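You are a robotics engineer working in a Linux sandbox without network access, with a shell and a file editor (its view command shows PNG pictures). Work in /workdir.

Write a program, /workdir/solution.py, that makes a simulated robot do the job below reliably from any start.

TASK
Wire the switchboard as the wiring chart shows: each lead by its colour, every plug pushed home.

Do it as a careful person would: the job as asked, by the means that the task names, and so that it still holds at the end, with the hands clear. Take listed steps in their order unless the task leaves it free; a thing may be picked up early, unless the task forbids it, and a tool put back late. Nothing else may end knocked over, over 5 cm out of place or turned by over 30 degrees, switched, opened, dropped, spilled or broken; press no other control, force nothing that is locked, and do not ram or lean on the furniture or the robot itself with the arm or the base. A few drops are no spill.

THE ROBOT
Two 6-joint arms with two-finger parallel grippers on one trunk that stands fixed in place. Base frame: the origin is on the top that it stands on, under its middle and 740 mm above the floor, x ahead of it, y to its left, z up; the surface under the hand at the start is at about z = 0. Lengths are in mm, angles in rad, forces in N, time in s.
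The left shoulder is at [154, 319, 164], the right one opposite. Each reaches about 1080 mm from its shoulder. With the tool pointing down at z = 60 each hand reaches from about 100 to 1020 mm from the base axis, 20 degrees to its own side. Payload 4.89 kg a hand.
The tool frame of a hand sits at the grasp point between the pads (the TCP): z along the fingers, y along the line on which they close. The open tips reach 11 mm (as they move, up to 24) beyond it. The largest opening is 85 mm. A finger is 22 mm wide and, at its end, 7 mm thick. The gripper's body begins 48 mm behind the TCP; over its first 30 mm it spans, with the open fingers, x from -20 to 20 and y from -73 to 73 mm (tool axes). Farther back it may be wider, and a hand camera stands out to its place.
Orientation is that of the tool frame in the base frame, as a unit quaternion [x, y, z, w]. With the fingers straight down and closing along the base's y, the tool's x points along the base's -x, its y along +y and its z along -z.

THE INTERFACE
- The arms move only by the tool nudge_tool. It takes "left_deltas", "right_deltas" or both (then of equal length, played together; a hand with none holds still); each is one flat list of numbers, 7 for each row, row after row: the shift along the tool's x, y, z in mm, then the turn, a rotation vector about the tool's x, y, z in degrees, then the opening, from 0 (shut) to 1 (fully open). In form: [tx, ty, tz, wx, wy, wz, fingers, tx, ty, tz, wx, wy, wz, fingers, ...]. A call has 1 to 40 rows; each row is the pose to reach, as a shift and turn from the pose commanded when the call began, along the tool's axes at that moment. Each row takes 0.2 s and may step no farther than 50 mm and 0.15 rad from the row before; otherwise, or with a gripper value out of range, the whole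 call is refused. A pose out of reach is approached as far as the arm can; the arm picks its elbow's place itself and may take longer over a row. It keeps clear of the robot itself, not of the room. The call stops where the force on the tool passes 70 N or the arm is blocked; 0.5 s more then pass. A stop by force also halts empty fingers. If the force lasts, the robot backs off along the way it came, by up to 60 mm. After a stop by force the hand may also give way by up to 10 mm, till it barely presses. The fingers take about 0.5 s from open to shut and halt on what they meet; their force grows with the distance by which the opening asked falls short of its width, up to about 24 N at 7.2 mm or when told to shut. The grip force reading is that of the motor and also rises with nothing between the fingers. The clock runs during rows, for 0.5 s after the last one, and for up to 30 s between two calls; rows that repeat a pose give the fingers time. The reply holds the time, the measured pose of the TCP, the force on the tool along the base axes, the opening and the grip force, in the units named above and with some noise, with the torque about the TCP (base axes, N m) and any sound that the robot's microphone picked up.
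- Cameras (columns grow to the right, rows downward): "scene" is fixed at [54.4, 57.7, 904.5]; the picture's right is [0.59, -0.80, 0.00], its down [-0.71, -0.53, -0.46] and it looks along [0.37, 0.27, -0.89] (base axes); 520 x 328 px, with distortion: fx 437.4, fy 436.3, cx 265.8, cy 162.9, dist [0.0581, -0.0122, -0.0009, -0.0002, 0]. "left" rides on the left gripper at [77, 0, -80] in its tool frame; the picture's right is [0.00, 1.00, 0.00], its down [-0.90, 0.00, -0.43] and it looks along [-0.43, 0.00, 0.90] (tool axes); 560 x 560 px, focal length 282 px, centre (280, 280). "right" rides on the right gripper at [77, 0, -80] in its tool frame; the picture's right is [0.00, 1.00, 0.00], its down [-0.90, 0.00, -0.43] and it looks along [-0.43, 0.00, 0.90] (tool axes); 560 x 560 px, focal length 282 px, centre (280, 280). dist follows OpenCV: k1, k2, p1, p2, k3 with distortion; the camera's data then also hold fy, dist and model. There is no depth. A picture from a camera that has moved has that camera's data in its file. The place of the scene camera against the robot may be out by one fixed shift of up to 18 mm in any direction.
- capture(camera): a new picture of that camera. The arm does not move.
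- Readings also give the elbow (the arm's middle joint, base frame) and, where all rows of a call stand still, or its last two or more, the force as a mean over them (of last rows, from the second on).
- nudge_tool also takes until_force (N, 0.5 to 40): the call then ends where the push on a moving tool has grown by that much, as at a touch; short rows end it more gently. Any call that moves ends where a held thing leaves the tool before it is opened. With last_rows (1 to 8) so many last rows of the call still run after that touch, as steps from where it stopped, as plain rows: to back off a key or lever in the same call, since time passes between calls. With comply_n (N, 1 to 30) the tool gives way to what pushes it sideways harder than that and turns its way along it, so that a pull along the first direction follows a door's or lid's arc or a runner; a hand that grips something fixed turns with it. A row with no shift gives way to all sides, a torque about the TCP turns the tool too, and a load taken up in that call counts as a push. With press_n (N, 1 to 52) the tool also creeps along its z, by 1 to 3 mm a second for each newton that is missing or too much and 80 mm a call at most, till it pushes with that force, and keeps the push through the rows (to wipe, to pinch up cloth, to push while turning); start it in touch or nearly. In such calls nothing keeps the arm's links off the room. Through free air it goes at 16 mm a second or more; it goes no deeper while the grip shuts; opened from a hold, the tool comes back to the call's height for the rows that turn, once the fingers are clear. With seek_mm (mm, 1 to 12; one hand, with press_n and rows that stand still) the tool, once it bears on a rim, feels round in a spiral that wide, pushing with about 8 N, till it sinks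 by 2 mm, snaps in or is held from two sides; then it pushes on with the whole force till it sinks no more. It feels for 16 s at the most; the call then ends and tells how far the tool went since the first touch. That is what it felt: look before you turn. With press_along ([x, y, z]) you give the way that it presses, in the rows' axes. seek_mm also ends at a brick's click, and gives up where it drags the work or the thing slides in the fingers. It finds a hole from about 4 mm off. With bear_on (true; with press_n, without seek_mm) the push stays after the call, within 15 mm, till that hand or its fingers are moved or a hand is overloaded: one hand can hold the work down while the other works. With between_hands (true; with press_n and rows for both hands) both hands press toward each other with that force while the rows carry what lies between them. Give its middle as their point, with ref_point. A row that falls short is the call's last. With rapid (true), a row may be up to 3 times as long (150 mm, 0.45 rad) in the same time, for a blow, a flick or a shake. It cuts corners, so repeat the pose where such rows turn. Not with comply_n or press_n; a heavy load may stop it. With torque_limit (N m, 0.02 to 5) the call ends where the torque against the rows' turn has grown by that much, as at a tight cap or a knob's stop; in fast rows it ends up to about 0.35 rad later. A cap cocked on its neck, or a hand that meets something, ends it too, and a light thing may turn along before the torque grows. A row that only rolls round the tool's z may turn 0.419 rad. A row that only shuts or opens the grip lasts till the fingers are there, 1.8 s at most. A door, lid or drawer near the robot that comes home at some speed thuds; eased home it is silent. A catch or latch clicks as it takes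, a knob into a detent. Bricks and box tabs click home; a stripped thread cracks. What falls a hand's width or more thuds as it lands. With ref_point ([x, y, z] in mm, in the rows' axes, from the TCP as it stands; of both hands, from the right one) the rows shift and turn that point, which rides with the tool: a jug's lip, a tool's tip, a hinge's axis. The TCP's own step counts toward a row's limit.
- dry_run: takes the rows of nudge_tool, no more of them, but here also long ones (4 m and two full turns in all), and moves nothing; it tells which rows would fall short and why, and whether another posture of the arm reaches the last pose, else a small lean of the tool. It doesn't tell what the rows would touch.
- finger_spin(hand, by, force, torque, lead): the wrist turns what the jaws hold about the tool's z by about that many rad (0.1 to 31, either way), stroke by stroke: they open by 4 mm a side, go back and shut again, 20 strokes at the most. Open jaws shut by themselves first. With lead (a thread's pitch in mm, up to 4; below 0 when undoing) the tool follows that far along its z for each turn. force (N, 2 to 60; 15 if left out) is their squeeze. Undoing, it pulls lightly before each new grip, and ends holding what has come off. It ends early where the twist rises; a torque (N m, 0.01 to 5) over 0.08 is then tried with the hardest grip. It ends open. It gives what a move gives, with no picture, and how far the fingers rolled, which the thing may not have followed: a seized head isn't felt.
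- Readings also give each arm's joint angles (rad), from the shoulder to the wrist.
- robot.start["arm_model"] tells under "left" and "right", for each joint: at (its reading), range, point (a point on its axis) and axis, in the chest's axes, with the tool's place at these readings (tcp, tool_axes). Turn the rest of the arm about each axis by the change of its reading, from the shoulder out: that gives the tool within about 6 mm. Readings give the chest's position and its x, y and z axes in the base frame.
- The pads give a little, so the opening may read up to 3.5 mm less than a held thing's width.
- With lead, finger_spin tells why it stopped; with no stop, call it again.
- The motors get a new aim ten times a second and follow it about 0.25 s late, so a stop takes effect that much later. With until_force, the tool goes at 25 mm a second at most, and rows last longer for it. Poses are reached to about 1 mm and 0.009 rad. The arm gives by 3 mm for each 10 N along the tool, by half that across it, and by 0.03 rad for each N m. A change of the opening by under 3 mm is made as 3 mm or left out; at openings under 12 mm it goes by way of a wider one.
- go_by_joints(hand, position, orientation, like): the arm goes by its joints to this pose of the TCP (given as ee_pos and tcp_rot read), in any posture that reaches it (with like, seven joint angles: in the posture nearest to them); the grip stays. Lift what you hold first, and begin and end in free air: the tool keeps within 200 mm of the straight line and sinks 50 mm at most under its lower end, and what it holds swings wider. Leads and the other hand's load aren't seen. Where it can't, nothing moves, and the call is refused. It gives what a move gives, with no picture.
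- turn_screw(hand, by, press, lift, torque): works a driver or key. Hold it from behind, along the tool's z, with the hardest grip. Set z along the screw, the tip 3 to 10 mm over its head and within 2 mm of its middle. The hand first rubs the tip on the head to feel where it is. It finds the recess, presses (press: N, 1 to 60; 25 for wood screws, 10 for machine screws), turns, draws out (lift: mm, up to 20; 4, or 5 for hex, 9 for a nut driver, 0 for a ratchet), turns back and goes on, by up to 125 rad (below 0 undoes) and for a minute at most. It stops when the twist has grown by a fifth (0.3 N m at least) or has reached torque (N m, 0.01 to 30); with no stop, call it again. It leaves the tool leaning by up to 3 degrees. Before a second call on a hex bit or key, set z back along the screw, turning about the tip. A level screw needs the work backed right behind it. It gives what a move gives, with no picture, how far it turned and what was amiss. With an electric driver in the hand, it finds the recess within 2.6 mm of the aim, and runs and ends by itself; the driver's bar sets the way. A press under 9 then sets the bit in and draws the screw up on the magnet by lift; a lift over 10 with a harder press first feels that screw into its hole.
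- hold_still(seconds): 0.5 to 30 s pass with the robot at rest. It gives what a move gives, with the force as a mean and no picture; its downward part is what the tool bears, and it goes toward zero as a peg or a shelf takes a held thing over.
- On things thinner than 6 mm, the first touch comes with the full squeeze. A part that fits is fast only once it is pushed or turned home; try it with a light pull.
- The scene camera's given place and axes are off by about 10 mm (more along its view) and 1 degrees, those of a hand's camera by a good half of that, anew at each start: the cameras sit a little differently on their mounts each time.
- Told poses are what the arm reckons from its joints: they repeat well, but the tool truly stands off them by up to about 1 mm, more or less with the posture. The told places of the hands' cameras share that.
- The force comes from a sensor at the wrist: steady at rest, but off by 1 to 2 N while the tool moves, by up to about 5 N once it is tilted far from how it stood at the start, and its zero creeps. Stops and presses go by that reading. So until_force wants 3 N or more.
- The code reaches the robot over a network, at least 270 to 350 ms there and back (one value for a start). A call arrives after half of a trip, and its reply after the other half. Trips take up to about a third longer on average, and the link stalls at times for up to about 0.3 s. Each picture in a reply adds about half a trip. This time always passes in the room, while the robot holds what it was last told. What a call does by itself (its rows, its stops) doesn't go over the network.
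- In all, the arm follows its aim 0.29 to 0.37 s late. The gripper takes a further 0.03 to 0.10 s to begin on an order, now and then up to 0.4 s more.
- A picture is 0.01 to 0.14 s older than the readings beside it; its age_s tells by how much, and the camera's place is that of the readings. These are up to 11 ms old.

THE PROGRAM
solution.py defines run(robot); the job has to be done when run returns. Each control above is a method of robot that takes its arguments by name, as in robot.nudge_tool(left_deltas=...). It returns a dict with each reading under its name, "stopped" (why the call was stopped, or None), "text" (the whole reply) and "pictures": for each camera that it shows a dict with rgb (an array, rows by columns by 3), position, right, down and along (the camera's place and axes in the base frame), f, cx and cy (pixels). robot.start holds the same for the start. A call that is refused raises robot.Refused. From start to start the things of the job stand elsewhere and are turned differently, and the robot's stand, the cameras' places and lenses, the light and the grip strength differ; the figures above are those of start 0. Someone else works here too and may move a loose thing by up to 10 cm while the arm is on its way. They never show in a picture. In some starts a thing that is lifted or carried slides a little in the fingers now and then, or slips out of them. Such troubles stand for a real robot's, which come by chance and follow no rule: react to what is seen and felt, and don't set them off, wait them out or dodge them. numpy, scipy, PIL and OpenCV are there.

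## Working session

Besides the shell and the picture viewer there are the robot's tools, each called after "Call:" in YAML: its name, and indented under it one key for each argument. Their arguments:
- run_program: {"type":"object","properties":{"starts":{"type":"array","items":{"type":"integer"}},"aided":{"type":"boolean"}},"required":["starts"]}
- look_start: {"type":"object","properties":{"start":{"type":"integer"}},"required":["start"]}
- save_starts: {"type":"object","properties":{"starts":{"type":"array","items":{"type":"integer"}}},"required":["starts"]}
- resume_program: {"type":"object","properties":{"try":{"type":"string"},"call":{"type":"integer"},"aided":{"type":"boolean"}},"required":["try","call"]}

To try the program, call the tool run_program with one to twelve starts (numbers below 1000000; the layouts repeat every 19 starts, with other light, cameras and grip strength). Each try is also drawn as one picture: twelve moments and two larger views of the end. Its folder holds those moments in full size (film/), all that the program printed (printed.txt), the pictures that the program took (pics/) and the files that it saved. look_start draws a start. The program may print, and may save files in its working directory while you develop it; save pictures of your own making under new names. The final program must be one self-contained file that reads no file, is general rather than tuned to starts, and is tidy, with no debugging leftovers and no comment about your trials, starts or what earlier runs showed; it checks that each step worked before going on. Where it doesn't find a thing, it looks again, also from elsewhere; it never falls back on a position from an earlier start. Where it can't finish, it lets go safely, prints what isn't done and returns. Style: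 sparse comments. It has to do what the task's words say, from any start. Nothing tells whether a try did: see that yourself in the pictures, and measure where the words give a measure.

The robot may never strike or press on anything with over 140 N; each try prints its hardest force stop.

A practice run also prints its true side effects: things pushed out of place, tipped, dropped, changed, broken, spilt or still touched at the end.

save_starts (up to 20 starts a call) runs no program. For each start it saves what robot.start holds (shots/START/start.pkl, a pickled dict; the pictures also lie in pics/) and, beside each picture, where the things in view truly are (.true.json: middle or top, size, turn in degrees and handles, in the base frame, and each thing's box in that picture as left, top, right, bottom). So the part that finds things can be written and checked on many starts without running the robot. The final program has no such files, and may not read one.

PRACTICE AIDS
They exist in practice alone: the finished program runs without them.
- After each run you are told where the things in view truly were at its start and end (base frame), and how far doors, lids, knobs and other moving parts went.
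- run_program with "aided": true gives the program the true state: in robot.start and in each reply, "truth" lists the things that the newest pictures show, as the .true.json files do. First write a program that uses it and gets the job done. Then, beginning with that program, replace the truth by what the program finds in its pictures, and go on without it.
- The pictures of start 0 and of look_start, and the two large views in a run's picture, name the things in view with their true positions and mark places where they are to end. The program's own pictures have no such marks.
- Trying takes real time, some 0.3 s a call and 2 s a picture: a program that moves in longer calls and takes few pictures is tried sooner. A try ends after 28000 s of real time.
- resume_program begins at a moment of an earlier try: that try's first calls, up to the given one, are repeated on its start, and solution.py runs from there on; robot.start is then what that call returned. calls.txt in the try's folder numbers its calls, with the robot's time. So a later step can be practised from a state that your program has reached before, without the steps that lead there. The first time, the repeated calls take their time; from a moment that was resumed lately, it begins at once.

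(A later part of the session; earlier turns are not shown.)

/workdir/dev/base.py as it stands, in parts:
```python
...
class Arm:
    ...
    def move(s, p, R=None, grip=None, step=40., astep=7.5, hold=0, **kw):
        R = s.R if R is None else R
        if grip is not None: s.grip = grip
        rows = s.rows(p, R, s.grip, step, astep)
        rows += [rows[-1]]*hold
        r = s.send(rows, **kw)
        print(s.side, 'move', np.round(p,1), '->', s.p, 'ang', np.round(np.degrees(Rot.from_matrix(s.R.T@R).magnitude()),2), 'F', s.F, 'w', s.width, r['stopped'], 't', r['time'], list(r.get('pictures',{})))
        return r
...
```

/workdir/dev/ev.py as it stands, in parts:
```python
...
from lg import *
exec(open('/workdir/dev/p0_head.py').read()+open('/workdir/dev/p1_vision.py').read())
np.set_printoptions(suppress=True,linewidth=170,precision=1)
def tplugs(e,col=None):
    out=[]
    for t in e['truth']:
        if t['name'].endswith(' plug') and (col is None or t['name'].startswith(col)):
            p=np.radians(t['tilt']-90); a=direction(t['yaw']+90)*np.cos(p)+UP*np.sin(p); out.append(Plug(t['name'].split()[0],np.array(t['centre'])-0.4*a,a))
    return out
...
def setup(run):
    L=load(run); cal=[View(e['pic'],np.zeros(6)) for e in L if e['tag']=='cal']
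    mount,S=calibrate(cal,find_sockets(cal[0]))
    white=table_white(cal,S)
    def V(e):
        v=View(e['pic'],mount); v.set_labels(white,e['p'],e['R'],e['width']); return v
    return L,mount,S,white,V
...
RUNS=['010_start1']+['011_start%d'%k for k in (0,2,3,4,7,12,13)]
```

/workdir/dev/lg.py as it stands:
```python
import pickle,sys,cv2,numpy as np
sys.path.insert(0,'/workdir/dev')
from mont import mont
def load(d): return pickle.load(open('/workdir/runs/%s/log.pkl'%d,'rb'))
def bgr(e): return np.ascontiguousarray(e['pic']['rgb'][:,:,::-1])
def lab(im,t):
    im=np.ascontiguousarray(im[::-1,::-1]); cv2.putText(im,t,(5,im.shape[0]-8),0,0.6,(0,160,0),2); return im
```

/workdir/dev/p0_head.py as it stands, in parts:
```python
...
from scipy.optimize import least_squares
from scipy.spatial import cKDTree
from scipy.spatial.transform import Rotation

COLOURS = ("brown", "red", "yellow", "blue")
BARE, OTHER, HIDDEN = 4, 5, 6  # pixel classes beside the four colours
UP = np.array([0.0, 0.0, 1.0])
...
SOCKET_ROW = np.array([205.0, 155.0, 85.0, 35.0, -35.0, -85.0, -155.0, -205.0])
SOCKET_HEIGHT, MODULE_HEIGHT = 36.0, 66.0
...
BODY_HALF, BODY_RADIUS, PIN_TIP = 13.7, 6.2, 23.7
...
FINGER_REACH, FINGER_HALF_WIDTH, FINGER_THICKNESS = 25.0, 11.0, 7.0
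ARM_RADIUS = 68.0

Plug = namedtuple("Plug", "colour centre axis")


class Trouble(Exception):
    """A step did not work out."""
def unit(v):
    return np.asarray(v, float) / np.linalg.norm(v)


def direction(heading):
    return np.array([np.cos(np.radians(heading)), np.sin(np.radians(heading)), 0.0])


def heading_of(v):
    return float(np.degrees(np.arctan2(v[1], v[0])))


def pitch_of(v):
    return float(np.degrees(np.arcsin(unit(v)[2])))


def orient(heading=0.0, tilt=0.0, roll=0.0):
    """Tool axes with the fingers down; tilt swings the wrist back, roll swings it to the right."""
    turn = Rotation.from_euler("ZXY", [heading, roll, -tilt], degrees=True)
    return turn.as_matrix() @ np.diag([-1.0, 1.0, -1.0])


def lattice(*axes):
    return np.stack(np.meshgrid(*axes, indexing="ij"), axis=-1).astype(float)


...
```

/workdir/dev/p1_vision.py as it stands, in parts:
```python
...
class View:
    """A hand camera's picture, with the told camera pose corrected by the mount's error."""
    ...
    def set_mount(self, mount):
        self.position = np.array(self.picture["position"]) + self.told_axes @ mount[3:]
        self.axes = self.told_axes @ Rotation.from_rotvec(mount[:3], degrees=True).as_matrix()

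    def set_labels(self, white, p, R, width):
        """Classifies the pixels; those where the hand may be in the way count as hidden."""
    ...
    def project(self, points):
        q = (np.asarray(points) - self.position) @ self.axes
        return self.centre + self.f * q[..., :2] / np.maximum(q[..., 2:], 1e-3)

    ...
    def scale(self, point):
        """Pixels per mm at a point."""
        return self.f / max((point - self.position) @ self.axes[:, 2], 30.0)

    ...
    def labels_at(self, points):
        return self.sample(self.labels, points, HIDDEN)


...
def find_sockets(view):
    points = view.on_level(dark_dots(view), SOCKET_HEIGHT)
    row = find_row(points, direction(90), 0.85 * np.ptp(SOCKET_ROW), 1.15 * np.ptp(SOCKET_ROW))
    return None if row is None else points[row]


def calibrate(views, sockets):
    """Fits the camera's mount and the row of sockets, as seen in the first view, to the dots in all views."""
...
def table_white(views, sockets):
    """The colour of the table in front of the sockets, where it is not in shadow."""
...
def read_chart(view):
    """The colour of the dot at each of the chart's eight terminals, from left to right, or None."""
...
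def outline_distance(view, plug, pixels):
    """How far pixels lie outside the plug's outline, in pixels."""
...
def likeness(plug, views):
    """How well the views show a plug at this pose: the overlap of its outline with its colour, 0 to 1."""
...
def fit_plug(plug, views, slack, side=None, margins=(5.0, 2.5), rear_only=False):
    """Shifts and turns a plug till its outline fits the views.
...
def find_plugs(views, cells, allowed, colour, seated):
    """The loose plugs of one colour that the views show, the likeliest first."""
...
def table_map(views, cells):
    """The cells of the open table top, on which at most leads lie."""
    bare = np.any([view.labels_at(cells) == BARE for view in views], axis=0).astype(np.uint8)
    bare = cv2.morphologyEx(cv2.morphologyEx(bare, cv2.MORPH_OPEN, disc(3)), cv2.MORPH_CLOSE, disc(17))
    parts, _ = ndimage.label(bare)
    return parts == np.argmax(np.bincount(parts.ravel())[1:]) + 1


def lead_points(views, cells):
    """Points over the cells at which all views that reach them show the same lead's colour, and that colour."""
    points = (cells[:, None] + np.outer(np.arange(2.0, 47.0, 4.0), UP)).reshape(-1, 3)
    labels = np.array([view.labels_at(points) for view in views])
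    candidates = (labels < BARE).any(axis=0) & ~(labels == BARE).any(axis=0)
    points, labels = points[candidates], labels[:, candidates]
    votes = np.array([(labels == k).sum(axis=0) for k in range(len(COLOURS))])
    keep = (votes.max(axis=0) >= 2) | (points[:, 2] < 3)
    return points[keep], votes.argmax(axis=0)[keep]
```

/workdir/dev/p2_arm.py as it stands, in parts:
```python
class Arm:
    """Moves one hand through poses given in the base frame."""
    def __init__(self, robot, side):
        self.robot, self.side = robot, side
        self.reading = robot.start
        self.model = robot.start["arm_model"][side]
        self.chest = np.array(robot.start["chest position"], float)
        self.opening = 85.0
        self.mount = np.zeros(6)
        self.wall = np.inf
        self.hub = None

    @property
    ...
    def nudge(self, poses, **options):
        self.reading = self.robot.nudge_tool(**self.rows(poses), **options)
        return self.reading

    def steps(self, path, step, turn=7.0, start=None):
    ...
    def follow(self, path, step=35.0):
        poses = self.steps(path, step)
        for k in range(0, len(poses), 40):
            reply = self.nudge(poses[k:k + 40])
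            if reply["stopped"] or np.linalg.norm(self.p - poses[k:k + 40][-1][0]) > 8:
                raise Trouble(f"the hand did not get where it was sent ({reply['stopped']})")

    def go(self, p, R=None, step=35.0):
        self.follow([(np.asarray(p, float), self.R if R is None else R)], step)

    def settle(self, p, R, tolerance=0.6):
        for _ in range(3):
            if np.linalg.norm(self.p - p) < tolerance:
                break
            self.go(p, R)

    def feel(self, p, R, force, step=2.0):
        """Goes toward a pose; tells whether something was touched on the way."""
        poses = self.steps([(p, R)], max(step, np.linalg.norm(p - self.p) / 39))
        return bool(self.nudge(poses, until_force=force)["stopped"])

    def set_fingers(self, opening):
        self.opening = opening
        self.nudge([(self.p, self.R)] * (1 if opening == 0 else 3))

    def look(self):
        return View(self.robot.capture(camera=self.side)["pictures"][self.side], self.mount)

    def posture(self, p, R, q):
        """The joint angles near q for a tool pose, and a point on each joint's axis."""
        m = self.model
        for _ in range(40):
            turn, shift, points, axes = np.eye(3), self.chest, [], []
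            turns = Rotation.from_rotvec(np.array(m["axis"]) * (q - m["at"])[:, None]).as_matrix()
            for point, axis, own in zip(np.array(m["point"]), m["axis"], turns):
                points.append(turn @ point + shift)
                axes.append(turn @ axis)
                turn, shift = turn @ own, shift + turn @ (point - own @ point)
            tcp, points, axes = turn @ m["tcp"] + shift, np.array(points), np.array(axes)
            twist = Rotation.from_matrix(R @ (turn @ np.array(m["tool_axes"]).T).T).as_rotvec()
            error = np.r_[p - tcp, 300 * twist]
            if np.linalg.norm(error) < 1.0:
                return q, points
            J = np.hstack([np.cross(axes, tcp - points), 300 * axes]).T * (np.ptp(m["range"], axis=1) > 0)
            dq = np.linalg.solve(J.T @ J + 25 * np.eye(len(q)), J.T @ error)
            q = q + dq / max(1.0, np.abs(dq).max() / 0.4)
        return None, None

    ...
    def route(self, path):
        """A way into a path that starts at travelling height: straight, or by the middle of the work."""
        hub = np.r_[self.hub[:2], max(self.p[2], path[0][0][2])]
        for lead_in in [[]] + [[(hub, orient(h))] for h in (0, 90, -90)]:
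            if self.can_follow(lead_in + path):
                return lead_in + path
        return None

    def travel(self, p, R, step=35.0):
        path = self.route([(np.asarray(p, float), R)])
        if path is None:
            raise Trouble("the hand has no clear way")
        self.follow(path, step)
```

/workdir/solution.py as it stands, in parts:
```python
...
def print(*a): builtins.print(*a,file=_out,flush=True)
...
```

View /workdir/v/m.png

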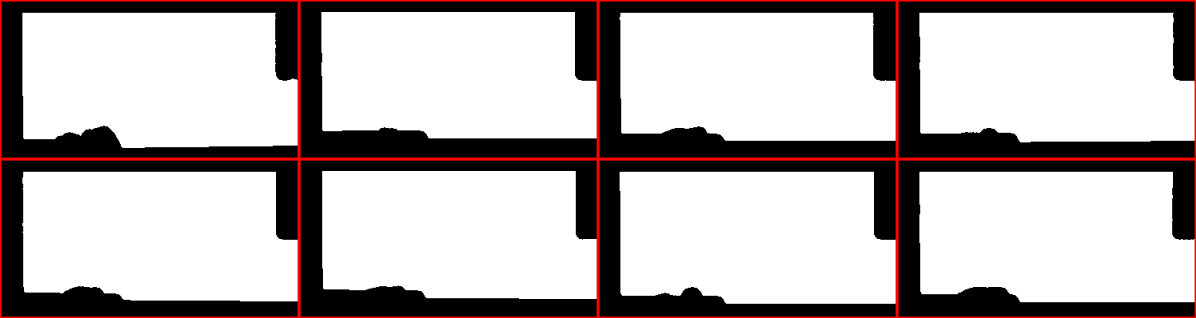

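```bash
cd /workdir
python3 - <<'E'
s=open('dev/p1_vision.py').read()
a=s.index("def lead_points(")
s=s[:a]+'''def clutter_around(views, plug, radius=BODY_RADIUS):
    """Points near a plug, or a piece of cord, that the views show to be taken by something else of the leads."""
    points = lattice(np.arange(-36, 37, 2), np.arange(-36, 37, 2), np.arange(2, 51, 4)).reshape(-1, 3)
    points[:, :2] += plug.centre[:2]
    taken, free = np.zeros(len(points), int), np.zeros(len(points), bool)
    for view in views:
        labels = view.labels_at(points)
        own = labels == COLOURS.index(plug.colour)
        own[own] = (outline_distance(view, plug, view.project(points[own]))
                    < (radius - BODY_RADIUS + 2) * view.scale(plug.centre))
        taken += (labels < BARE) & ~own
        free |= labels == BARE
    return points[~free & (taken >= np.where(points[:, 2] < 3, 1, 2))]


def cord_pieces(views, cells, plug):
    """Straight pieces of a plug's cord that lie on the table near it, pointing toward the plug."""
    labels = np.array([view.labels_at(cells + 2 * UP) for view in views])
    shown = (labels == COLOURS.index(plug.colour)).sum(axis=0)
    points = cells[shown >= np.clip((labels != HIDDEN).sum(axis=0), 1, 2)] + 2 * UP
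    distances = np.linalg.norm(points - plug.centre, axis=1)
    pieces = []
    for point in points[np.argsort(distances)][(np.sort(distances) > 38) & (np.sort(distances) < 130)]:
        near = points[np.linalg.norm(points - point, axis=1) < 12]
        if len(near) < 10 or any(np.linalg.norm(piece.centre - point) < 10 for piece in pieces):
            continue
        spread, axes = np.linalg.eigh(np.cov(near.T))
        if spread[1] < 3.5 and spread[2] > 30:
            way = np.sign(axes[:, 2] @ (plug.centre - point))
            pieces.append(Plug(plug.colour, near.mean(axis=0), way * axes[:, 2]))
    return pieces


def settled(plug):
    """A fitted plug with the small errors in height and pitch taken out that lying on the table rules out."""
    pitch = np.radians(pitch_of(plug.axis))
    if plug.centre[2] < 8.3 and abs(pitch) < 0.12:
        pitch /= 2.5
        height = BODY_RADIUS + BODY_HALF * abs(pitch)
    else:
        height = max(plug.centre[2], BODY_RADIUS)
    axis = direction(heading_of(plug.axis)) * np.cos(pitch) + UP * np.sin(pitch)
    return Plug(plug.colour, np.r_[plug.centre[:2], height], axis)


'''
open('dev/p1_vision.py','w').write(s)

s=open('dev/p0_head.py').read()
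s=s.replace('''ARM_RADIUS = 68.0

Plug = namedtuple("Plug", "colour centre axis")
''','''HAND_SECTIONS = ((-11, 11, 18, 24), (-11, 11, 24, 15), (-11, 11, 24, -15), (-19, 19, 45, -25), (-19, 19, 65, -70),
                 (-55, 97, 22, -85), (-37, 37, 42, -95))  # x from, x to, half width in y, z
ARM_RADIUS = 68.0

TRAVEL_HEIGHT, HANGING_HEIGHT = 95.0, 255.0
UNKNOWN_HEIGHT = 125.0  # allowed for whatever else stands on the table
CLUTTER_LIMIT = 30

Plug = namedtuple("Plug", "colour centre axis")
Grip = namedtuple("Grip", "back opening turn tilt roll")
Scene = namedtuple("Scene", "views seated proud loose")
''').replace("from scipy.spatial import cKDTree\n","")
open('dev/p0_head.py','w').write(s)

s=open('dev/p2_arm.py').read()
s=s.replace('''        self.mount = np.zeros(6)
        self.wall = np.inf
        self.hub = None
''','''        self.base = self.chest * UP + self.model["point"][0]
        self.wall = self.base[1] + 80 + ARM_RADIUS  # till the wall has been seen, keep close to the arm's base
        self.hub = self.p
''')
a=s.index("    def look(self):"); b=s.index("    def posture(")
s=s[:a]+s[b:]
a=s.index("    def feel("); b=s.index("    def set_fingers(")
s=s[:a]+'''    def feel(self, p, R, force=3.5, step=1.5):
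        """Goes toward a pose, slowly over the last 12 mm; tells whether something was touched on the way."""
        length = np.linalg.norm(p - self.p)
        near = (p + (self.p - p) * min(12 / max(length, 1), 1), R)
        poses = self.steps([near], max(4.0, length / 25)) + self.steps([(p, R)], step, start=near)
        return bool(self.nudge(poses, until_force=force)["stopped"])

    def press(self, along, force, **options):
        """Pushes along a direction; tells whether a snap was heard."""
        poses = [(self.p, self.R)] * (3 if options else 8)
        return "snap" in self.nudge(poses, press_n=force, press_along=(self.R.T @ along).tolist(), **options)["text"]

'''+s[b:]
open('dev/p2_arm.py','w').write(s)
E
cat > dev/p3_job.py <<'E'
def grip_pose(target, grip):
    """The tool's pose for a grip on a plug or a piece of cord, with the fingers no lower than the table."""
    R = orient(heading_of(target.axis) + grip.turn, grip.tilt, grip.roll)
    tips = lattice([-FINGER_HALF_WIDTH, FINGER_HALF_WIDTH], np.array([-1, 1]) * (grip.opening / 2 + FINGER_THICKNESS),
                   [FINGER_REACH]).reshape(-1, 3)
    point = target.centre - grip.back * target.axis
    depth = max(17.0, (-(tips @ R.T)[:, 2].min() - point[2]) / -R[2, 2])
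    return point - depth * R[:, 2], R


def in_the_way(points, p, R, opening):
    """How many of the points lie between the fingers or where they come down."""
    q = (points - p) @ R
    return int(((np.abs(q[:, 0]) < FINGER_HALF_WIDTH + 1) & (q[:, 2] < FINGER_REACH)
                & (np.abs(q[:, 1]) < opening / 2 + FINGER_THICKNESS + 1)).sum())


def tilt_of(held):
    """The tool's tilt at which a held plug is level."""
    return float(np.degrees(np.arctan2(held.axis[2], -held.axis[0])))


def finger_gap(held):
    """The room left between the fingers and the module once a held plug is home."""
    R = orient(0, tilt_of(held))
    front = R @ (held.centre + BODY_HALF * held.axis)
    edge = np.array([[-FINGER_HALF_WIDTH, 0, z] for z in np.arange(FINGER_REACH, -25, -2)]) @ R.T - front
    return -edge[edge[:, 2] < MODULE_HEIGHT - SOCKET_HEIGHT, 0].max(initial=-99.0)


def fit_to_push(held):
    return 8 < held.centre[2] < 23 and -13 < tilt_of(held) < 26 and finger_gap(held) > 1.5


class Job:
    """Looks, makes one move with one lead, and looks again, till all plugs are home."""

    def __init__(self, robot):
        self.robot = robot
        self.arm = Arm(robot, "left")
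        self.mount, self.white = np.zeros(6), None
        self.sockets = self.wiring = None
        self.undone = ["nothing is wired"]
        self.doubtful = set()
        self.misses = []
        self.parked = Counter()

    def look(self):
        view = View(self.robot.capture(camera="left")["pictures"]["left"], self.mount)
        if self.white is not None:
            view.set_labels(self.white, self.arm.p, self.arm.R, self.arm.width)
        return view

    def place(self, back, left, height):
        """A point given from the middle of the row of sockets."""
        return self.sockets.mean(axis=0) * [1, 1, 0] - back * self.inward + left * self.left + height * UP

    def look_from(self, stations):
        """Views from those of the stations (back, left, height, heading, tilt) that the hand can get to."""
        self.arm.opening = 85.0
        views = []
        for *where, heading, tilt in stations:
            path = self.arm.route([(self.place(*where), orient(self.facing + heading, tilt))])
            if path:
                self.arm.follow(path)
                views.append(self.look())
        return views

    def find_board(self):
        arm = self.arm
        for ahead, aside, height, tilt in ((290, -160, 175, 30), (260, -130, 200, 25), (260, -230, 210, 25),
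                                           (310, -70, 220, 20), (330, -160, 240, 35), (290, -330, 220, 25)):
            arm.hub = arm.base + [ahead - 20, aside - 30, 0]
            path = arm.route([(arm.base * [1, 1, 0] + [ahead, aside, height], orient(0, tilt))])
            if not path:
                continue
            arm.follow(path)
            first = self.look()
            row = find_sockets(first)
            if row is None:
                continue
            self.set_sockets(row)
            views = [first] + self.look_from([(60, 100, 140, 30, 10), (60, 80, 140, -35, 10), (60, 20, 110, 0, -8),
                                              (60, -100, 140, -35, 10), (60, -100, 140, 35, 10), (50, -90, 120, 0, 35)])
            try:
                self.mount, row = calibrate(views, row)
            except Trouble:
                continue
            self.set_sockets(row)
            for view in views:
                view.set_mount(self.mount)
            self.white = table_white(views, row)
            return
        raise Trouble("the switchboard was not found")

    def set_sockets(self, row):
        self.sockets = row
        self.left = unit(row[0] - row[-1])
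        self.inward = np.cross(self.left, UP)
        self.facing = heading_of(self.inward)
        self.arm.hub = self.place(100, -25, 0)

    def find_wiring(self):
        for station in ((40, 0, 300, 0, 50), (20, 50, 280, 0, 45), (20, -60, 280, 0, 45), (60, 0, 330, 0, 40)):
            for view in self.look_from([station]):
                self.wiring = read_chart(view)
                if self.wiring:
                    return
        raise Trouble("the chart could not be read")

    def map_table(self):
        """Finds the open table, the wall on its left, and how high the hand has to stay elsewhere."""
        views = self.look_from([(100, 155, 260, 0, 0), (160, 60, 250, 0, -15), (50, 0, 230, 0, 0),
                                (100, -255, 260, 0, 0), (210, -230, 250, 0, -15)])
        middle = self.place(0, 0, 0)
        self.cells = lattice(middle[0] + np.arange(-420, 140, 2), middle[1] + np.arange(-440, 380, 2), [0])[:, :, 0]
        back, left = (middle - self.cells) @ self.inward, (self.cells - middle) @ self.left
        board = (back < 9) & (np.abs(left) < SOCKET_ROW[0] + 45)
        self.table = table_map(views, self.cells) & ~board
        rows = np.abs(back[:, back.shape[1] // 2] - 130) < 90
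        self.arm.wall = np.median(np.where(self.table, self.cells[..., 1], -np.inf)[rows].max(axis=1)) + 4
        self.heights = np.select([self.table, self.cells[..., 1] > self.arm.wall - 4, board & (back > 0),
                                  board & (back > -20), board], [0, 1000, 14, MODULE_HEIGHT + 3, 90], UNKNOWN_HEIGHT)
        self.heights = ndimage.maximum_filter(self.heights, size=5)

    def hand_is_clear(self, p, R, scene):
        """Whether the hand at this pose keeps off all that stands on the table, and off the plugs that are in."""
        sections = np.concatenate([np.linspace(a, b, 6) for a, b in zip(HAND_SECTIONS, HAND_SECTIONS[1:])])
        points = p + np.concatenate([lattice(np.linspace(a, b, 5), [-w, -0.6 * w, 0.6 * w, w], [z]).reshape(-1, 3)
                                     for a, b, w, z in sections]) @ R.T
        index = np.clip(np.rint((points - self.cells[0, 0])[:, :2] / 2).astype(int), 0, np.array(self.table.shape) - 1)
        heights = self.heights[index[:, 0], index[:, 1]]
        for plug in scene.seated.values():
            offset = points - plug.centre
            over = (np.abs(offset @ self.left) < BODY_RADIUS + 4) & (offset @ self.inward > -30)
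            heights = np.where(over, np.maximum(heights, SOCKET_HEIGHT + BODY_RADIUS + 4), heights)
        return not np.any((heights > 0) & (points[:, 2] < heights))

    def survey(self):
        """Finds all plugs; where one is missing, looks from more places."""
        stations = [(130, 145, 220, 0, 0), (50, 0, 230, 0, 0), (150, -165, 220, 0, 0)]
        nearest_first = stations if (self.arm.p - self.place(0, 0, 0)) @ self.left > 0 else stations[::-1]
        views = self.look_from(nearest_first)
        scene = self.read_scene(views)
        for more in ([(190, -230, 250, 0, -15), (160, 60, 250, 0, -15)],
                     [(60, 160, 170, 30, 0), (60, 0, 170, -30, 0), (60, -170, 170, -30, 0)]):
            if len(scene.seated) + len(scene.loose) < len(self.sockets):
                views = views + self.look_from(more)
                scene = self.read_scene(views)
        return scene

    def read_scene(self, views):
        seated, proud, loose = {}, set(), []
        for k, colour in enumerate(self.wiring):
            plug, out = plug_in_socket(views, colour, self.sockets[k], self.inward)
            if plug:
                seated[k] = plug
                if out > 1.8 or k in self.doubtful:
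                    proud.add(k)
        allowed = ndimage.binary_dilation(self.table, iterations=4)
        for colour in COLOURS:
            own = [plug for plug in seated.values() if plug.colour == colour]
            if len(own) < 2:
                loose += [settled(plug) for plug in find_plugs(views, self.cells, allowed, colour, own)]
        self.undone = [f"the {colour} plug for socket {k + 1} from the left is not home"
                       for k, colour in enumerate(self.wiring) if k in proud or k not in seated]
        return Scene(views, seated, proud, loose)

    def sockets_of(self, colour):
        return [k for k, own in enumerate(self.wiring) if own == colour]

    def is_short(self, colour):
        return np.ptp(SOCKET_ROW[self.sockets_of(colour)]) < 200

    def tasks(self, scene):
        """The groups of sockets still to be filled: both of a short lead's, or one of a long lead's."""
        groups = []
        for colour in COLOURS:
            pair = self.sockets_of(colour)
            groups += [pair] if self.is_short(colour) else [pair[:1], pair[1:]]
        return [group for group in groups if any(k not in scene.seated for k in group)]

    def covers(self, task, points):
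        """Whether the cord will hang over these points once the task's sockets are filled."""
        offset = points - self.place(0, 0, 0)
        margin = 22 if len(task) == 2 else 35
        along = offset @ self.left
        return ((offset @ self.inward > -140) & (along < SOCKET_ROW[task[0]] + margin)
                & (along > SOCKET_ROW[task[-1]] - margin))

    def plugs_for(self, task, scene):
        """The loose plugs that can serve a task, each with its socket, in the order in which they go in best."""
        colour = self.wiring[task[0]]
        empty = [k for k in self.sockets_of(colour) if k not in scene.seated]
        plugs = sorted((p for p in scene.loose if p.colour == colour), key=lambda p: -p.centre @ self.left)
        if len(plugs) == len(empty):
            pairs = list(zip(plugs, empty))
        else:
            pairs = [(p, min(empty, key=lambda k: np.linalg.norm(self.sockets[k] - p.centre))) for p in plugs]
        pairs = [(p, k) for p, k in pairs if k in task]
        leftward = sum((self.sockets[k] - p.centre) @ self.left for p, k in pairs) > 0
        return pairs if leftward else pairs[::-1]

    def advance(self, scene):
        """Makes the next move. No cord is to end up over plugs that have yet to be picked up."""
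        if scene.proud:
            return self.push_again(min(scene.proud), scene)
        tasks = [task for task in self.tasks(scene) if self.plugs_for(task, scene)]
        if not tasks:
            raise Trouble("a plug was not found")

        def covered(task):
            return [p for p in scene.loose if p.colour != self.wiring[task[0]] and self.covers(task, p.centre)]

        def waits_for(task, other):
            return (task[0] < other[0] < task[-1]
                    or any(p is q for p in covered(task) for q, _ in self.plugs_for(other, scene)))

        short = [task for task in tasks if len(task) == 2]
        free = [task for task in tasks if not any(waits_for(task, other) for other in tasks)]
        ready = ([task for task in short if any(k in scene.seated for k in task)]
                 + [task for task in free if task in short]
                 + [task for task in free if any(waits_for(other, task) for other in short)])
        if not ready:
            movable = [task for task in short if self.parked[self.wiring[task[0]]] < 3
                       and any(waits_for(other, task) for other in tasks)]
            if movable:
                task = max(movable, key=lambda t: min(np.linalg.norm(self.sockets[k] - p.centre)
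                                                      for p, k in self.plugs_for(t, scene)))
                return self.park(task, scene)
        self.wire((ready + free + tasks)[0], scene)

    def wire(self, task, scene):
        pairs = self.plugs_for(task, scene)
        choice = self.pick_one([plug for plug, _ in pairs], scene)
        if choice is None:
            return
        index, held = choice
        plug, k = pairs[index]
        if not fit_to_push(held):
            return self.lay_aside(held, plug, scene)
        if len(pairs) == 2 and np.linalg.norm(pairs[1 - index][0].centre - self.sockets[k]) > 280:
            k, second = pairs[0][1], pairs[1][1]
            self.hang(self.place(60, SOCKET_ROW[second], 0), orient(self.facing, tilt_of(held)))
        self.insert(held, k, scene)

    def park(self, task, scene):
        """Lays a short lead down behind the places where the cords will hang."""
        pairs = self.plugs_for(task, scene)
        self.parked[self.wiring[task[0]]] += 1
        choice = self.pick_one([plug for plug, _ in pairs], scene)
        if choice is None:
            return
        index, held = choice
        plug, k = pairs[index]
        way = self.left * np.sign((self.sockets[k] - plug.centre) @ self.left)
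        R = orient(heading_of(way), tilt_of(held))
        behind = (self.place(0, 0, 0) - self.cells) @ self.inward > 205
        p = self.free_spot(plug, held, R, scene, behind)
        self.hang(p - 110 * way, R)
        self.put_down(p, R)

    def hang(self, point, R):
        """Lifts the held lead clear of the others and takes it over a point."""
        arm = self.arm
        for share in (0.0, 0.3, 0.6, 1.0):
            rise = (arm.p + share * (arm.hub - arm.p)) * [1, 1, 0] + HANGING_HEIGHT * UP
            path = arm.route([(rise, orient(heading_of(-arm.R[:, 0])))])
            if path:
                arm.follow(path, 25.0)
                break
        path = arm.route([(point * [1, 1, 0] + HANGING_HEIGHT * UP, R)])
        if path:
            arm.follow(path, 20.0)

    def free_spot(self, plug, held, R, scene, allowed):
        """The tool's place for laying a held plug near where it was, clear of all else and easy to reach."""
        labels = np.array([view.labels_at(self.cells + 2 * UP) for view in scene.views])
        others = ((labels < BARE) & (labels != COLOURS.index(plug.colour))).any(axis=0)
        room = 2 * ndimage.distance_transform_edt(self.table & ~others)
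        for other in scene.loose + list(scene.seated.values()):
            distance = np.linalg.norm((self.cells - other.centre)[..., :2], axis=2)
            allowed = allowed & (distance > (35 if np.linalg.norm(other.centre - plug.centre) > 10 else 20))
        for k, other in scene.seated.items():
            if other.colour == plug.colour and self.is_short(plug.colour):
                allowed = allowed & (np.linalg.norm(self.cells - other.centre, axis=2) < 170)
        allowed = (allowed & (np.linalg.norm((self.cells - self.arm.base)[..., :2], axis=2) > 270)
                   & (self.cells[..., 1] < self.arm.wall - 110) & ((self.place(0, 0, 0) - self.cells) @ self.inward > 60))
        cost = np.linalg.norm(self.cells - plug.centre, axis=2) + 8 * np.clip(28 - room, 0, None)
        tried = []
        for spot in self.cells[allowed][np.argsort(cost[allowed])]:
            if len(tried) < 30 and all(np.linalg.norm(spot - other) > 15 for other in tried):
                tried.append(spot)
                p = spot + BODY_RADIUS * UP - R @ held.centre
                p[2] = FINGER_REACH
                if self.hand_is_clear(p, R, scene) and self.arm.route([(p + 70 * UP, R), (p, R)]):
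                    return p
        raise Trouble("there is no room to lay the lead")

    def put_down(self, p, R):
        self.arm.travel(p + 70 * UP, R, 20.0)
        self.arm.feel(p - 3 * UP, R)
        self.release()

    def lay_aside(self, held, plug, scene):
        """Lays a plug that is not held well, or is held by its cord, where a good grip can be had."""
        heading = heading_of(self.arm.R @ held.axis)
        R = orient(heading - np.clip(heading - self.facing, -30, 30), np.clip(tilt_of(held), -10, 20))
        self.put_down(self.free_spot(plug, held, R, scene, self.table), R)

    def release(self):
        arm = self.arm
        arm.set_fingers(22.0)
        arm.go(arm.p + max(TRAVEL_HEIGHT - arm.p[2], 55.0) * UP)

    def missed_at(self, target):
        return sum(np.linalg.norm(point - target.centre) < 12 for point in self.misses)

    def plan_grip(self, target, scene, cord=False):
        """The best grip that the hand can get to, and how much is in its way; None if there is none."""
        clutter = clutter_around(scene.views, target, 2.5 if cord else BODY_RADIUS)
        options = []
        for tilt, roll in itertools.product((0, 6, 12, 20, -5, -10, -20, -30),
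                                            (0,) if cord else (0, 5, 10, 15, 21, -5, -10, -15, -21)):
            for back, opening, turn in (((0, 16, 0), (0, 18, 12), (0, 18, -12)) if cord else
                                        ((3, 22, 0), (3, 17.5, 0), (7, 22, 0), (7, 17.5, 0), (11, 18, 0), (-5, 18, 0),
                                         (4, 23, 9), (4, 23, -9))):
                grip = Grip(back, opening, turn, tilt, roll)
                p, R = grip_pose(target, grip)
                crowd = in_the_way(clutter, p, R, opening)
                cost = crowd + 0.6 * abs(tilt) + abs(roll) + 0.04 * roll ** 2 + abs(turn) + abs(back - 3) + (opening < 20)
                if not cord:
                    held = Plug(target.colour, R.T @ (target.centre - p), R.T @ target.axis)
                    cost += 0 if 8 < held.centre[2] < 24.5 and -13 < tilt_of(held) < 26 and finger_gap(held) > 3 else 25
                options.append((cost, crowd, grip))
        no_way = set()
        for _, crowd, grip in sorted(options):
            p, R = grip_pose(target, grip)
            if grip[2:] not in no_way and self.hand_is_clear(p, R, scene):
                if self.arm.route([(p + 70 * UP, R), (p, R)]):
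                    return grip, crowd
                no_way.add(grip[2:])
        return None

    def pick_one(self, plugs, scene):
        """Picks up the first plug that lies free and tells which, and how it is held.

        If none does, it moves one by its cord instead and returns None.
        """
        plans = []
        for index, plug in enumerate(plugs):
            grip, crowd = self.plan_grip(plug, scene) or (None, np.inf)
            plans.append((crowd + 0.6 * CLUTTER_LIMIT * self.missed_at(plug), index, grip))
            if plans[-1][0] < CLUTTER_LIMIT / 3:
                break
        trouble, index, grip = min(plans)
        if trouble > CLUTTER_LIMIT and self.move_by_cord(plugs[index], scene):
            return None
        if grip is None:
            raise Trouble("a plug is out of reach")
        return index, self.pick(plugs[index], grip, scene)

    def pick(self, plug, grip, scene):
        arm = self.arm
        p, R = grip_pose(plug, grip)
        arm.opening = grip.opening
        arm.follow(arm.route([(p + 70 * UP, R), (p, R)])[:-1])
        view = self.look()
        self.misses.append(plug.centre)
        if likeness(fit_plug(plug, [view], np.array([1.5, 1.5, 1, 5, 3])), [view]) < 0.62:
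            raise Trouble("the plug is not where it was seen")
        plug = settled(fit_plug(plug, scene.views + [view], np.array([5, 5, 2, 15, 5])))
        p, R = grip_pose(plug, grip)
        self.close_on(p, R, grip, plug.centre, 25.0)
        if not 10.5 < arm.width < 14.2:
            raise Trouble("the fingers did not close on the plug alone")
        held = Plug(plug.colour, arm.R.T @ (plug.centre - arm.p) * [1, 0, 1], unit(arm.R.T @ plug.axis * [1, 0, 1]))
        arm.go(arm.p + 65 * UP, R, 15.0)
        held, _ = self.check_hold(held)
        self.misses.pop()
        return held

    def close_on(self, p, R, grip, point, deepest):
        """Feels its way down beside a point, and shuts the fingers if it lies between them."""
        arm = self.arm
        arm.go(p + 42 * UP, R)
        arm.settle(p + 42 * UP, R)
        on_table = point[2] < 8.5
        touched = arm.feel(p - 3 * UP * on_table, R)
        if (point - arm.p) @ R[:, 2] > deepest + 5 * abs(R[2, 1]):
            raise Trouble("a finger came down on something")
        if touched and abs(grip.roll) > 5:
            arm.opening = 15.5  # the lower finger rises as it closes, so follow it down
            arm.nudge([(arm.p - (0.6 + 5 * abs(R[2, 1])) * UP, R)] * 2)
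        arm.set_fingers(0.0)

    def check_hold(self, held):
        """The plug's pose in the hand as a new picture shows it, and how far it has slid."""
        arm = self.arm
        view = self.look()
        plug = Plug(held.colour, arm.p + arm.R @ held.centre, arm.R @ held.axis)
        plug = fit_plug(plug, [view], np.array([1.5, 0.5, 1.5, 1, 1]), arm.R[:, 1], rear_only=True)
        if not 10.5 < arm.width < 14.2 or likeness(plug, [view]) < 0.5:
            raise Trouble("the plug is not in the hand as it should be")
        centre = arm.R.T @ (plug.centre - arm.p) * [1, 0, 1]
        slid = np.linalg.norm(centre - held.centre)
        return (held._replace(centre=centre) if slid > 2.0 else held), slid

    def move_by_cord(self, plug, scene):
        """Takes a plug's cord and lays the plug where it can be gripped; tells whether there was a way to."""
        arm = self.arm
        for piece in cord_pieces(scene.views, self.cells, plug):
            plan = None if self.missed_at(piece) else self.plan_grip(piece, scene, cord=True)
            if plan and plan[1] < CLUTTER_LIMIT / 3:
                p, R = grip_pose(piece, plan[0])
                self.misses.append(piece.centre)
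                arm.opening = plan[0].opening
                arm.follow(arm.route([(p + 70 * UP, R), (p, R)])[:-1])
                self.close_on(p, R, plan[0], piece.centre, 27.0)
                if not 0.5 < arm.width < 6:
                    raise Trouble("the fingers did not close on the cord alone")
                held = Plug(plug.colour, R.T @ (plug.centre - arm.p), np.array([-1.0, 0.0, 0.0]))
                arm.go(arm.p + 65 * UP, R, 15.0)
                self.lay_aside(held, plug, scene)
                return True
        return False

    def socket_pose(self, held, k, roll, gap):
        """The tool's pose with the held plug's pin on a socket's axis, a gap before it."""
        R = Rotation.from_rotvec(roll * self.inward, degrees=True).as_matrix() @ orient(self.facing, tilt_of(held))
        return self.sockets[k] - gap * self.inward - R @ (held.centre + PIN_TIP * held.axis), R

    def insert(self, held, k, scene):
        arm = self.arm
        for roll in (0, 5, 10, 15):
            p, R = self.socket_pose(held, k, roll, 10)
            path = arm.route([(p - 20 * self.inward + 35 * UP, R), (p, R), (p + 22 * self.inward, R)])
            if path:
                break
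        else:
            raise Trouble("the hand has no clear way to the socket")
        arm.follow(path[:-1], 22.0)
        for attempt in range(3):
            held, slid = self.check_hold(held)
            if not fit_to_push(held):
                break
            p, R = self.socket_pose(held, k, roll, 4)
            arm.go(p, R)
            arm.settle(p, R)
            arm.feel(p + 10 * self.inward, R, 4.0, 1.0)
            snapped = (attempt > 0 or slid > 2.0) and arm.press(self.inward, 20, seek_mm=3 + 2 * attempt)
            snapped = arm.press(self.inward, 21) or snapped
            if not snapped and (arm.p - p) @ self.inward > 4 + 4.5:
                snapped = arm.press(self.inward, 33)
            if snapped:
                return self.leave_plug(k)
            arm.go(*self.socket_pose(held, k, roll, 10), step=8.0)
        arm.go(arm.p - 20 * self.inward + 35 * UP)
        self.lay_aside(held, Plug(held.colour, self.place(100, SOCKET_ROW[k], BODY_RADIUS), self.inward), scene)

    def leave_plug(self, k):
        """Lets go of a plug that was pushed in, and looks whether it is home."""
        arm = self.arm
        arm.go(arm.p + 0.25 * (arm.force @ self.inward) * self.inward)
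        self.release()
        plug, out = plug_in_socket([self.look()], self.wiring[k], self.sockets[k], self.inward)
        if plug is None or out > 1.6:
            self.doubtful.add(k)

    def push_again(self, k, scene):
        """Grips a plug that stands out of its socket and pushes it home."""
        arm = self.arm
        self.doubtful.discard(k)
        for roll in (0, 5, 10, 15):
            grip = Grip(5, 20, 0, 0, roll)
            p, R = grip_pose(scene.seated[k], grip)
            path = arm.route([(p + 55 * UP, R), (p, R), (p + 10 * self.inward, R)])
            if path:
                arm.opening = grip.opening
                arm.follow(path[:-2])
                self.close_on(p, R, grip, scene.seated[k].centre, 22.0)
                arm.press(self.inward, 28)
                return self.leave_plug(k)
        raise Trouble("the hand has no clear way to the socket")

    def recover(self):
        """Sets down what the hand may hold, opens it and takes it up."""
        arm = self.arm
        try:
            if arm.opening == 0 and arm.width > 1 and arm.p[2] > 70:
                arm.feel(arm.p * [1, 1, 0] + 45 * UP, arm.R)
            if arm.opening == 0:
                arm.set_fingers(22.0)
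            if arm.p[2] < TRAVEL_HEIGHT:
                arm.go(arm.p * [1, 1, 0] + TRAVEL_HEIGHT * UP)
        except (Trouble, self.robot.Refused):
            pass

    def run(self):
        other = Arm(self.robot, "right")
        other.go([other.p[0] - 30, -230.0, max(other.p[2], 350.0)])
        self.find_board()
        self.find_wiring()
        self.map_table()
        for _ in range(40):
            try:
                scene = self.survey()
                if not self.undone:
                    return
                self.advance(scene)
            except (Trouble, self.robot.Refused):
                self.recover()
        self.survey()


def run(robot):
    job = Job(robot)
    try:
        job.run()
    except (Trouble, robot.Refused) as trouble:
        print("Stopped:", trouble)
        job.recover()
    for item in job.undone:
        print("Not done:", item)
E
cat > dev/hooks.py <<'E'


# ---- development logging only ----
import pickle, traceback, time as _time
_log=[]; _out=open('out.txt','w'); _truth=[None]
np.set_printoptions(suppress=True,precision=1,linewidth=200)
def _p(*a): print(*a,file=_out,flush=True)
def _s(x):
    if isinstance(x,Plug):
        if np.linalg.norm(x.centre)<90: return 'held(%.1f,%.1f,t%.0f)'%(x.centre[0],x.centre[2],tilt_of(x))
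        return '%s(%.0f,%.0f,%.0f h%.0f p%.0f)'%(x.colour[:2],*x.centre,heading_of(x.axis),pitch_of(x.axis))
    if isinstance(x,Scene): return ''
    if isinstance(x,Grip): return 'G'+str(tuple(x))
    if isinstance(x,(list,tuple)): return '['+' '.join(_s(y) for y in x)+']'
    if isinstance(x,np.ndarray): return '' if x.ndim>1 else str(x)
    if isinstance(x,float): return '%.1f'%x
    return str(x)
_stack=[]
def _wrap(cls,name,extra=None):
    f=getattr(cls,name)
    def g(self,*a,**k):
        arm=getattr(self,'arm',self); _stack.append(name)
        if name in('wire','park','push_again','move_by_cord','lay_aside','insert','hang','recover'): _p(' '*len(_stack)+'>',name,_s(a),'t%.0f'%arm.reading['time'])
        try: r=f(self,*a,**k)
        except Exception as e:
            if not getattr(e,'_seen',0): e._seen=1; _p('!!',name,repr(e)[:200],arm.p,arm.width)
            raise
        finally: _stack.pop()
        if extra: _p(' '*len(_stack)+' ',name,extra(self,a,k,r))
        return r
    setattr(cls,name,g)
def _true_held(self):
    if not _truth[0]: return ''
    arm=self.arm; best=None
    for t in _truth[0]:
        if t['name'].endswith(' plug'):
            p=np.radians(t['tilt']-90); a=direction(t['yaw']+90)*np.cos(p)+UP*np.sin(p); h=Plug('',arm.R.T@(np.array(t['centre'])-0.4*a-arm.p),arm.R.T@a)
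            if best is None or np.linalg.norm(h.centre-[0,0,19])<np.linalg.norm(best.centre-[0,0,19]): best=h
    return 'TRUE '+_s(best) if best and np.linalg.norm(best.centre)<90 else 'TRUE none'
for _n in 'wire park push_again move_by_cord lay_aside insert hang recover pick advance leave_plug put_down'.split(): _wrap(Job,_n)
_wrap(Job,'read_scene',lambda s,a,k,r:'%d views in%s proud%s %s'%(len(r.views),''.join(map(str,sorted(r.seated))),sorted(r.proud),_s(r.loose)))
_wrap(Job,'plan_grip',lambda s,a,k,r:_s(a[0])+' '+_s(r))
_wrap(Job,'check_hold',lambda s,a,k,r:_s(a[0])+'->'+_s(r)+' '+_true_held(s)+' w%.1f'%s.arm.width)
_wrap(Job,'close_on',lambda s,a,k,r:'%s w%.1f F%s'%(s.arm.p-a[0],s.arm.width,s.arm.force))
_wrap(Job,'free_spot',lambda s,a,k,r:_s(r))
_wrap(Job,'map_table',lambda s,a,k,r:'wall %.0f mount %s sockets %s %s'%(s.arm.wall,s.mount,s.sockets[0],s.sockets[7]))
_wrap(Arm,'press',lambda s,a,k,r:'%s %s %s %s F%s'%(a[1],k or '','SNAP' if r else 'none',s.p,s.force))
_nudge=Arm.nudge
def _n2(self,poses,**o):
    r=_nudge(self,poses,**o)
    for l in r['text'].split('\n'):
        if l.startswith('heard') and 'snap' not in l: _p('!! ',l,self.p,_stack[-1:])
    if r['stopped'] and not o: _p('!! stopped',r['stopped'][:90],self.p,_stack[-1:])
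    return r
Arm.nudge=_n2
_pis=plug_in_socket
def plug_in_socket(views,*a):
    r=_pis(views,*a)
    if len(views)==1 or (r[1] or 0)>1.2: _p('    out',len(views),a[0],_s(r[1]))
    return r
class _Robot:
    def __init__(s,r): s.r=r; s.start=r.start; s.Refused=r.Refused; s.job=None
    def __getattr__(s,n): return getattr(s.r,n)
    def capture(s,**k):
        r=s.r.capture(**k); _truth[0]=r.get('truth'); a=s.job.arm; pic=dict(r['pictures']['left'])
        _log.append(dict(tag=_stack[-1] if _stack else 'look',pic=pic,truth=_truth[0],p=a.p,R=a.R,width=a.width,mount=s.job.mount.copy(),white=s.job.white,time=a.reading['time'],stack=list(_stack)))
        return r
for _n in 'survey find_board find_wiring'.split(): _wrap(Job,_n)
_init=Job.__init__
def _i2(self,robot): _init(self,robot); robot.job=self
Job.__init__=_i2
_run=run
def run(robot):
    r=_Robot(robot); t0=_time.process_time()
    try: _run(r)
    finally:
        _p('END cpu %.0f'%(_time.process_time()-t0),r.job.undone)
        for e in _log: e['pic']['rgb']=cv2.imencode('.png',e['pic']['rgb'])[1]
        pickle.dump(_log,open('log.pkl','wb'))
E
cat > dev/mk.sh <<'E'
#!/bin/bash
cd /workdir; cat dev/p0_head.py dev/p1_vision.py dev/p2_arm.py dev/p3_job.py ${1:+dev/hooks.py} > solution.py; python3 -m py_compile solution.py && wc -l solution.py
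E
chmod +x dev/mk.sh; dev/mk.sh h
python3 - <<'E'
s=open('dev/lg.py').read()
s=s.replace("def load(d): return pickle.load(open('/workdir/runs/%s/log.pkl'%d,'rb'))","""def load(d):
    L=pickle.load(open('/workdir/runs/%s/log.pkl'%d,'rb'))
    for e in L:
        if e['pic']['rgb'].ndim<3: e['pic']['rgb']=cv2.imdecode(e['pic']['rgb'],1)
    return L""")
open('dev/lg.py','w').write(s)
E
cat > /tmp/b.py <<'E'
exec(open('dev/ev.py').read()+open('dev/p2_arm.py').read()+open('dev/p3_job.py').read())
for run in RUNS:
    L,mount,S,white,V=setup(run); sv=[]; s=run
    for i,e in enumerate(L):
        if e['tag']=='survey': sv=(sv+[e])[-3:]
        if e['tag']!='hover': continue
        t=min(tplugs(e),key=lambda p:np.linalg.norm(p.centre-e['p']-e['R'][:,2]*19+70*UP)); views=[V(x) for x in sv]
        p=settled(fit_plug(t,views,np.array([5,5,2,15,5]))); cl=clutter_around(views,p)
        a=[in_the_way(cl,*grip_pose(p,Grip(b,o,0,0,0)),o) for b,o in((3,22),(3,17.5),(7,17.5),(11,18),(-5,18))]
        s+=' %d:%s%s'%(i,t.colour[:2],a if a[0] else '')
    print(s)
class Rb: pass
r=Rb(); r.start=pickle.load(open('shots/9/start.pkl','rb')); A=Arm(r,'right'); q=np.array(r.start['right_joint angles'])
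print(A.base,A.posture(A.p,A.R,q)[1][3:5],A.posture(np.array([355,-230,350.]),A.R,q)[1][3:5],A.posture(np.array([444,-230,350.]),A.R,q)[1][3:5])
E
python3 /tmp/b.py
```

```text
1139 solution.py
010_start1 13:br 21:br 29:ye 40:ye 51:re 62:re 73:bl 84:br 95:br 106:br
011_start0 13:br 21:br 29:br 40:ye 51:ye 62:re 73:re 84:bl 95:br[11, 4, 11, 25, 0] 106:br 117:bl
011_start2 13:br 21:br 32:ye 43:ye 54:re 65:re 76:bl 83:bl 90:bl 101:br 112:br 123:bl
011_start3 13:br 21:br 32:ye 43:ye 54:re 65:re 76:bl 87:br 98:br[16, 16, 12, 15, 44] 109:bl
011_start4 13:br 21:br 32:ye 43:ye 54:re 65:re 76:bl 87:bl 98:br 109:br 120:bl
011_start7 13:br 24:ye 35:ye 46:re 57:re 68:bl 79:br 90:br 101:bl
011_start12 13:br 24:ye 35:ye 46:re 57:re 68:bl 79:br 90:br[25, 7, 14, 34, 66]
011_start13 13:br 21:br 29:br 40:ye 51:ye 62:re 73:re 84:bl 95:bl 106:br[52, 22, 25, 25, 22] 113:br[44, 16, 20, 21, 16] 120:br[21, 3, 7, 12, 3] 127:br[2, 0, 4, 11, 0] 138:br 149:bl
[  60.  -420.   163.9] [[ 169.4 -319.4  562.2]
 [ 470.2  -68.4  576.6]] [[-105.  -442.4  555. ]
 [ 279.1 -373.2  592. ]] [[ -25.4 -424.7  580.3]
 [ 362.7 -370.2  592.1]]
```

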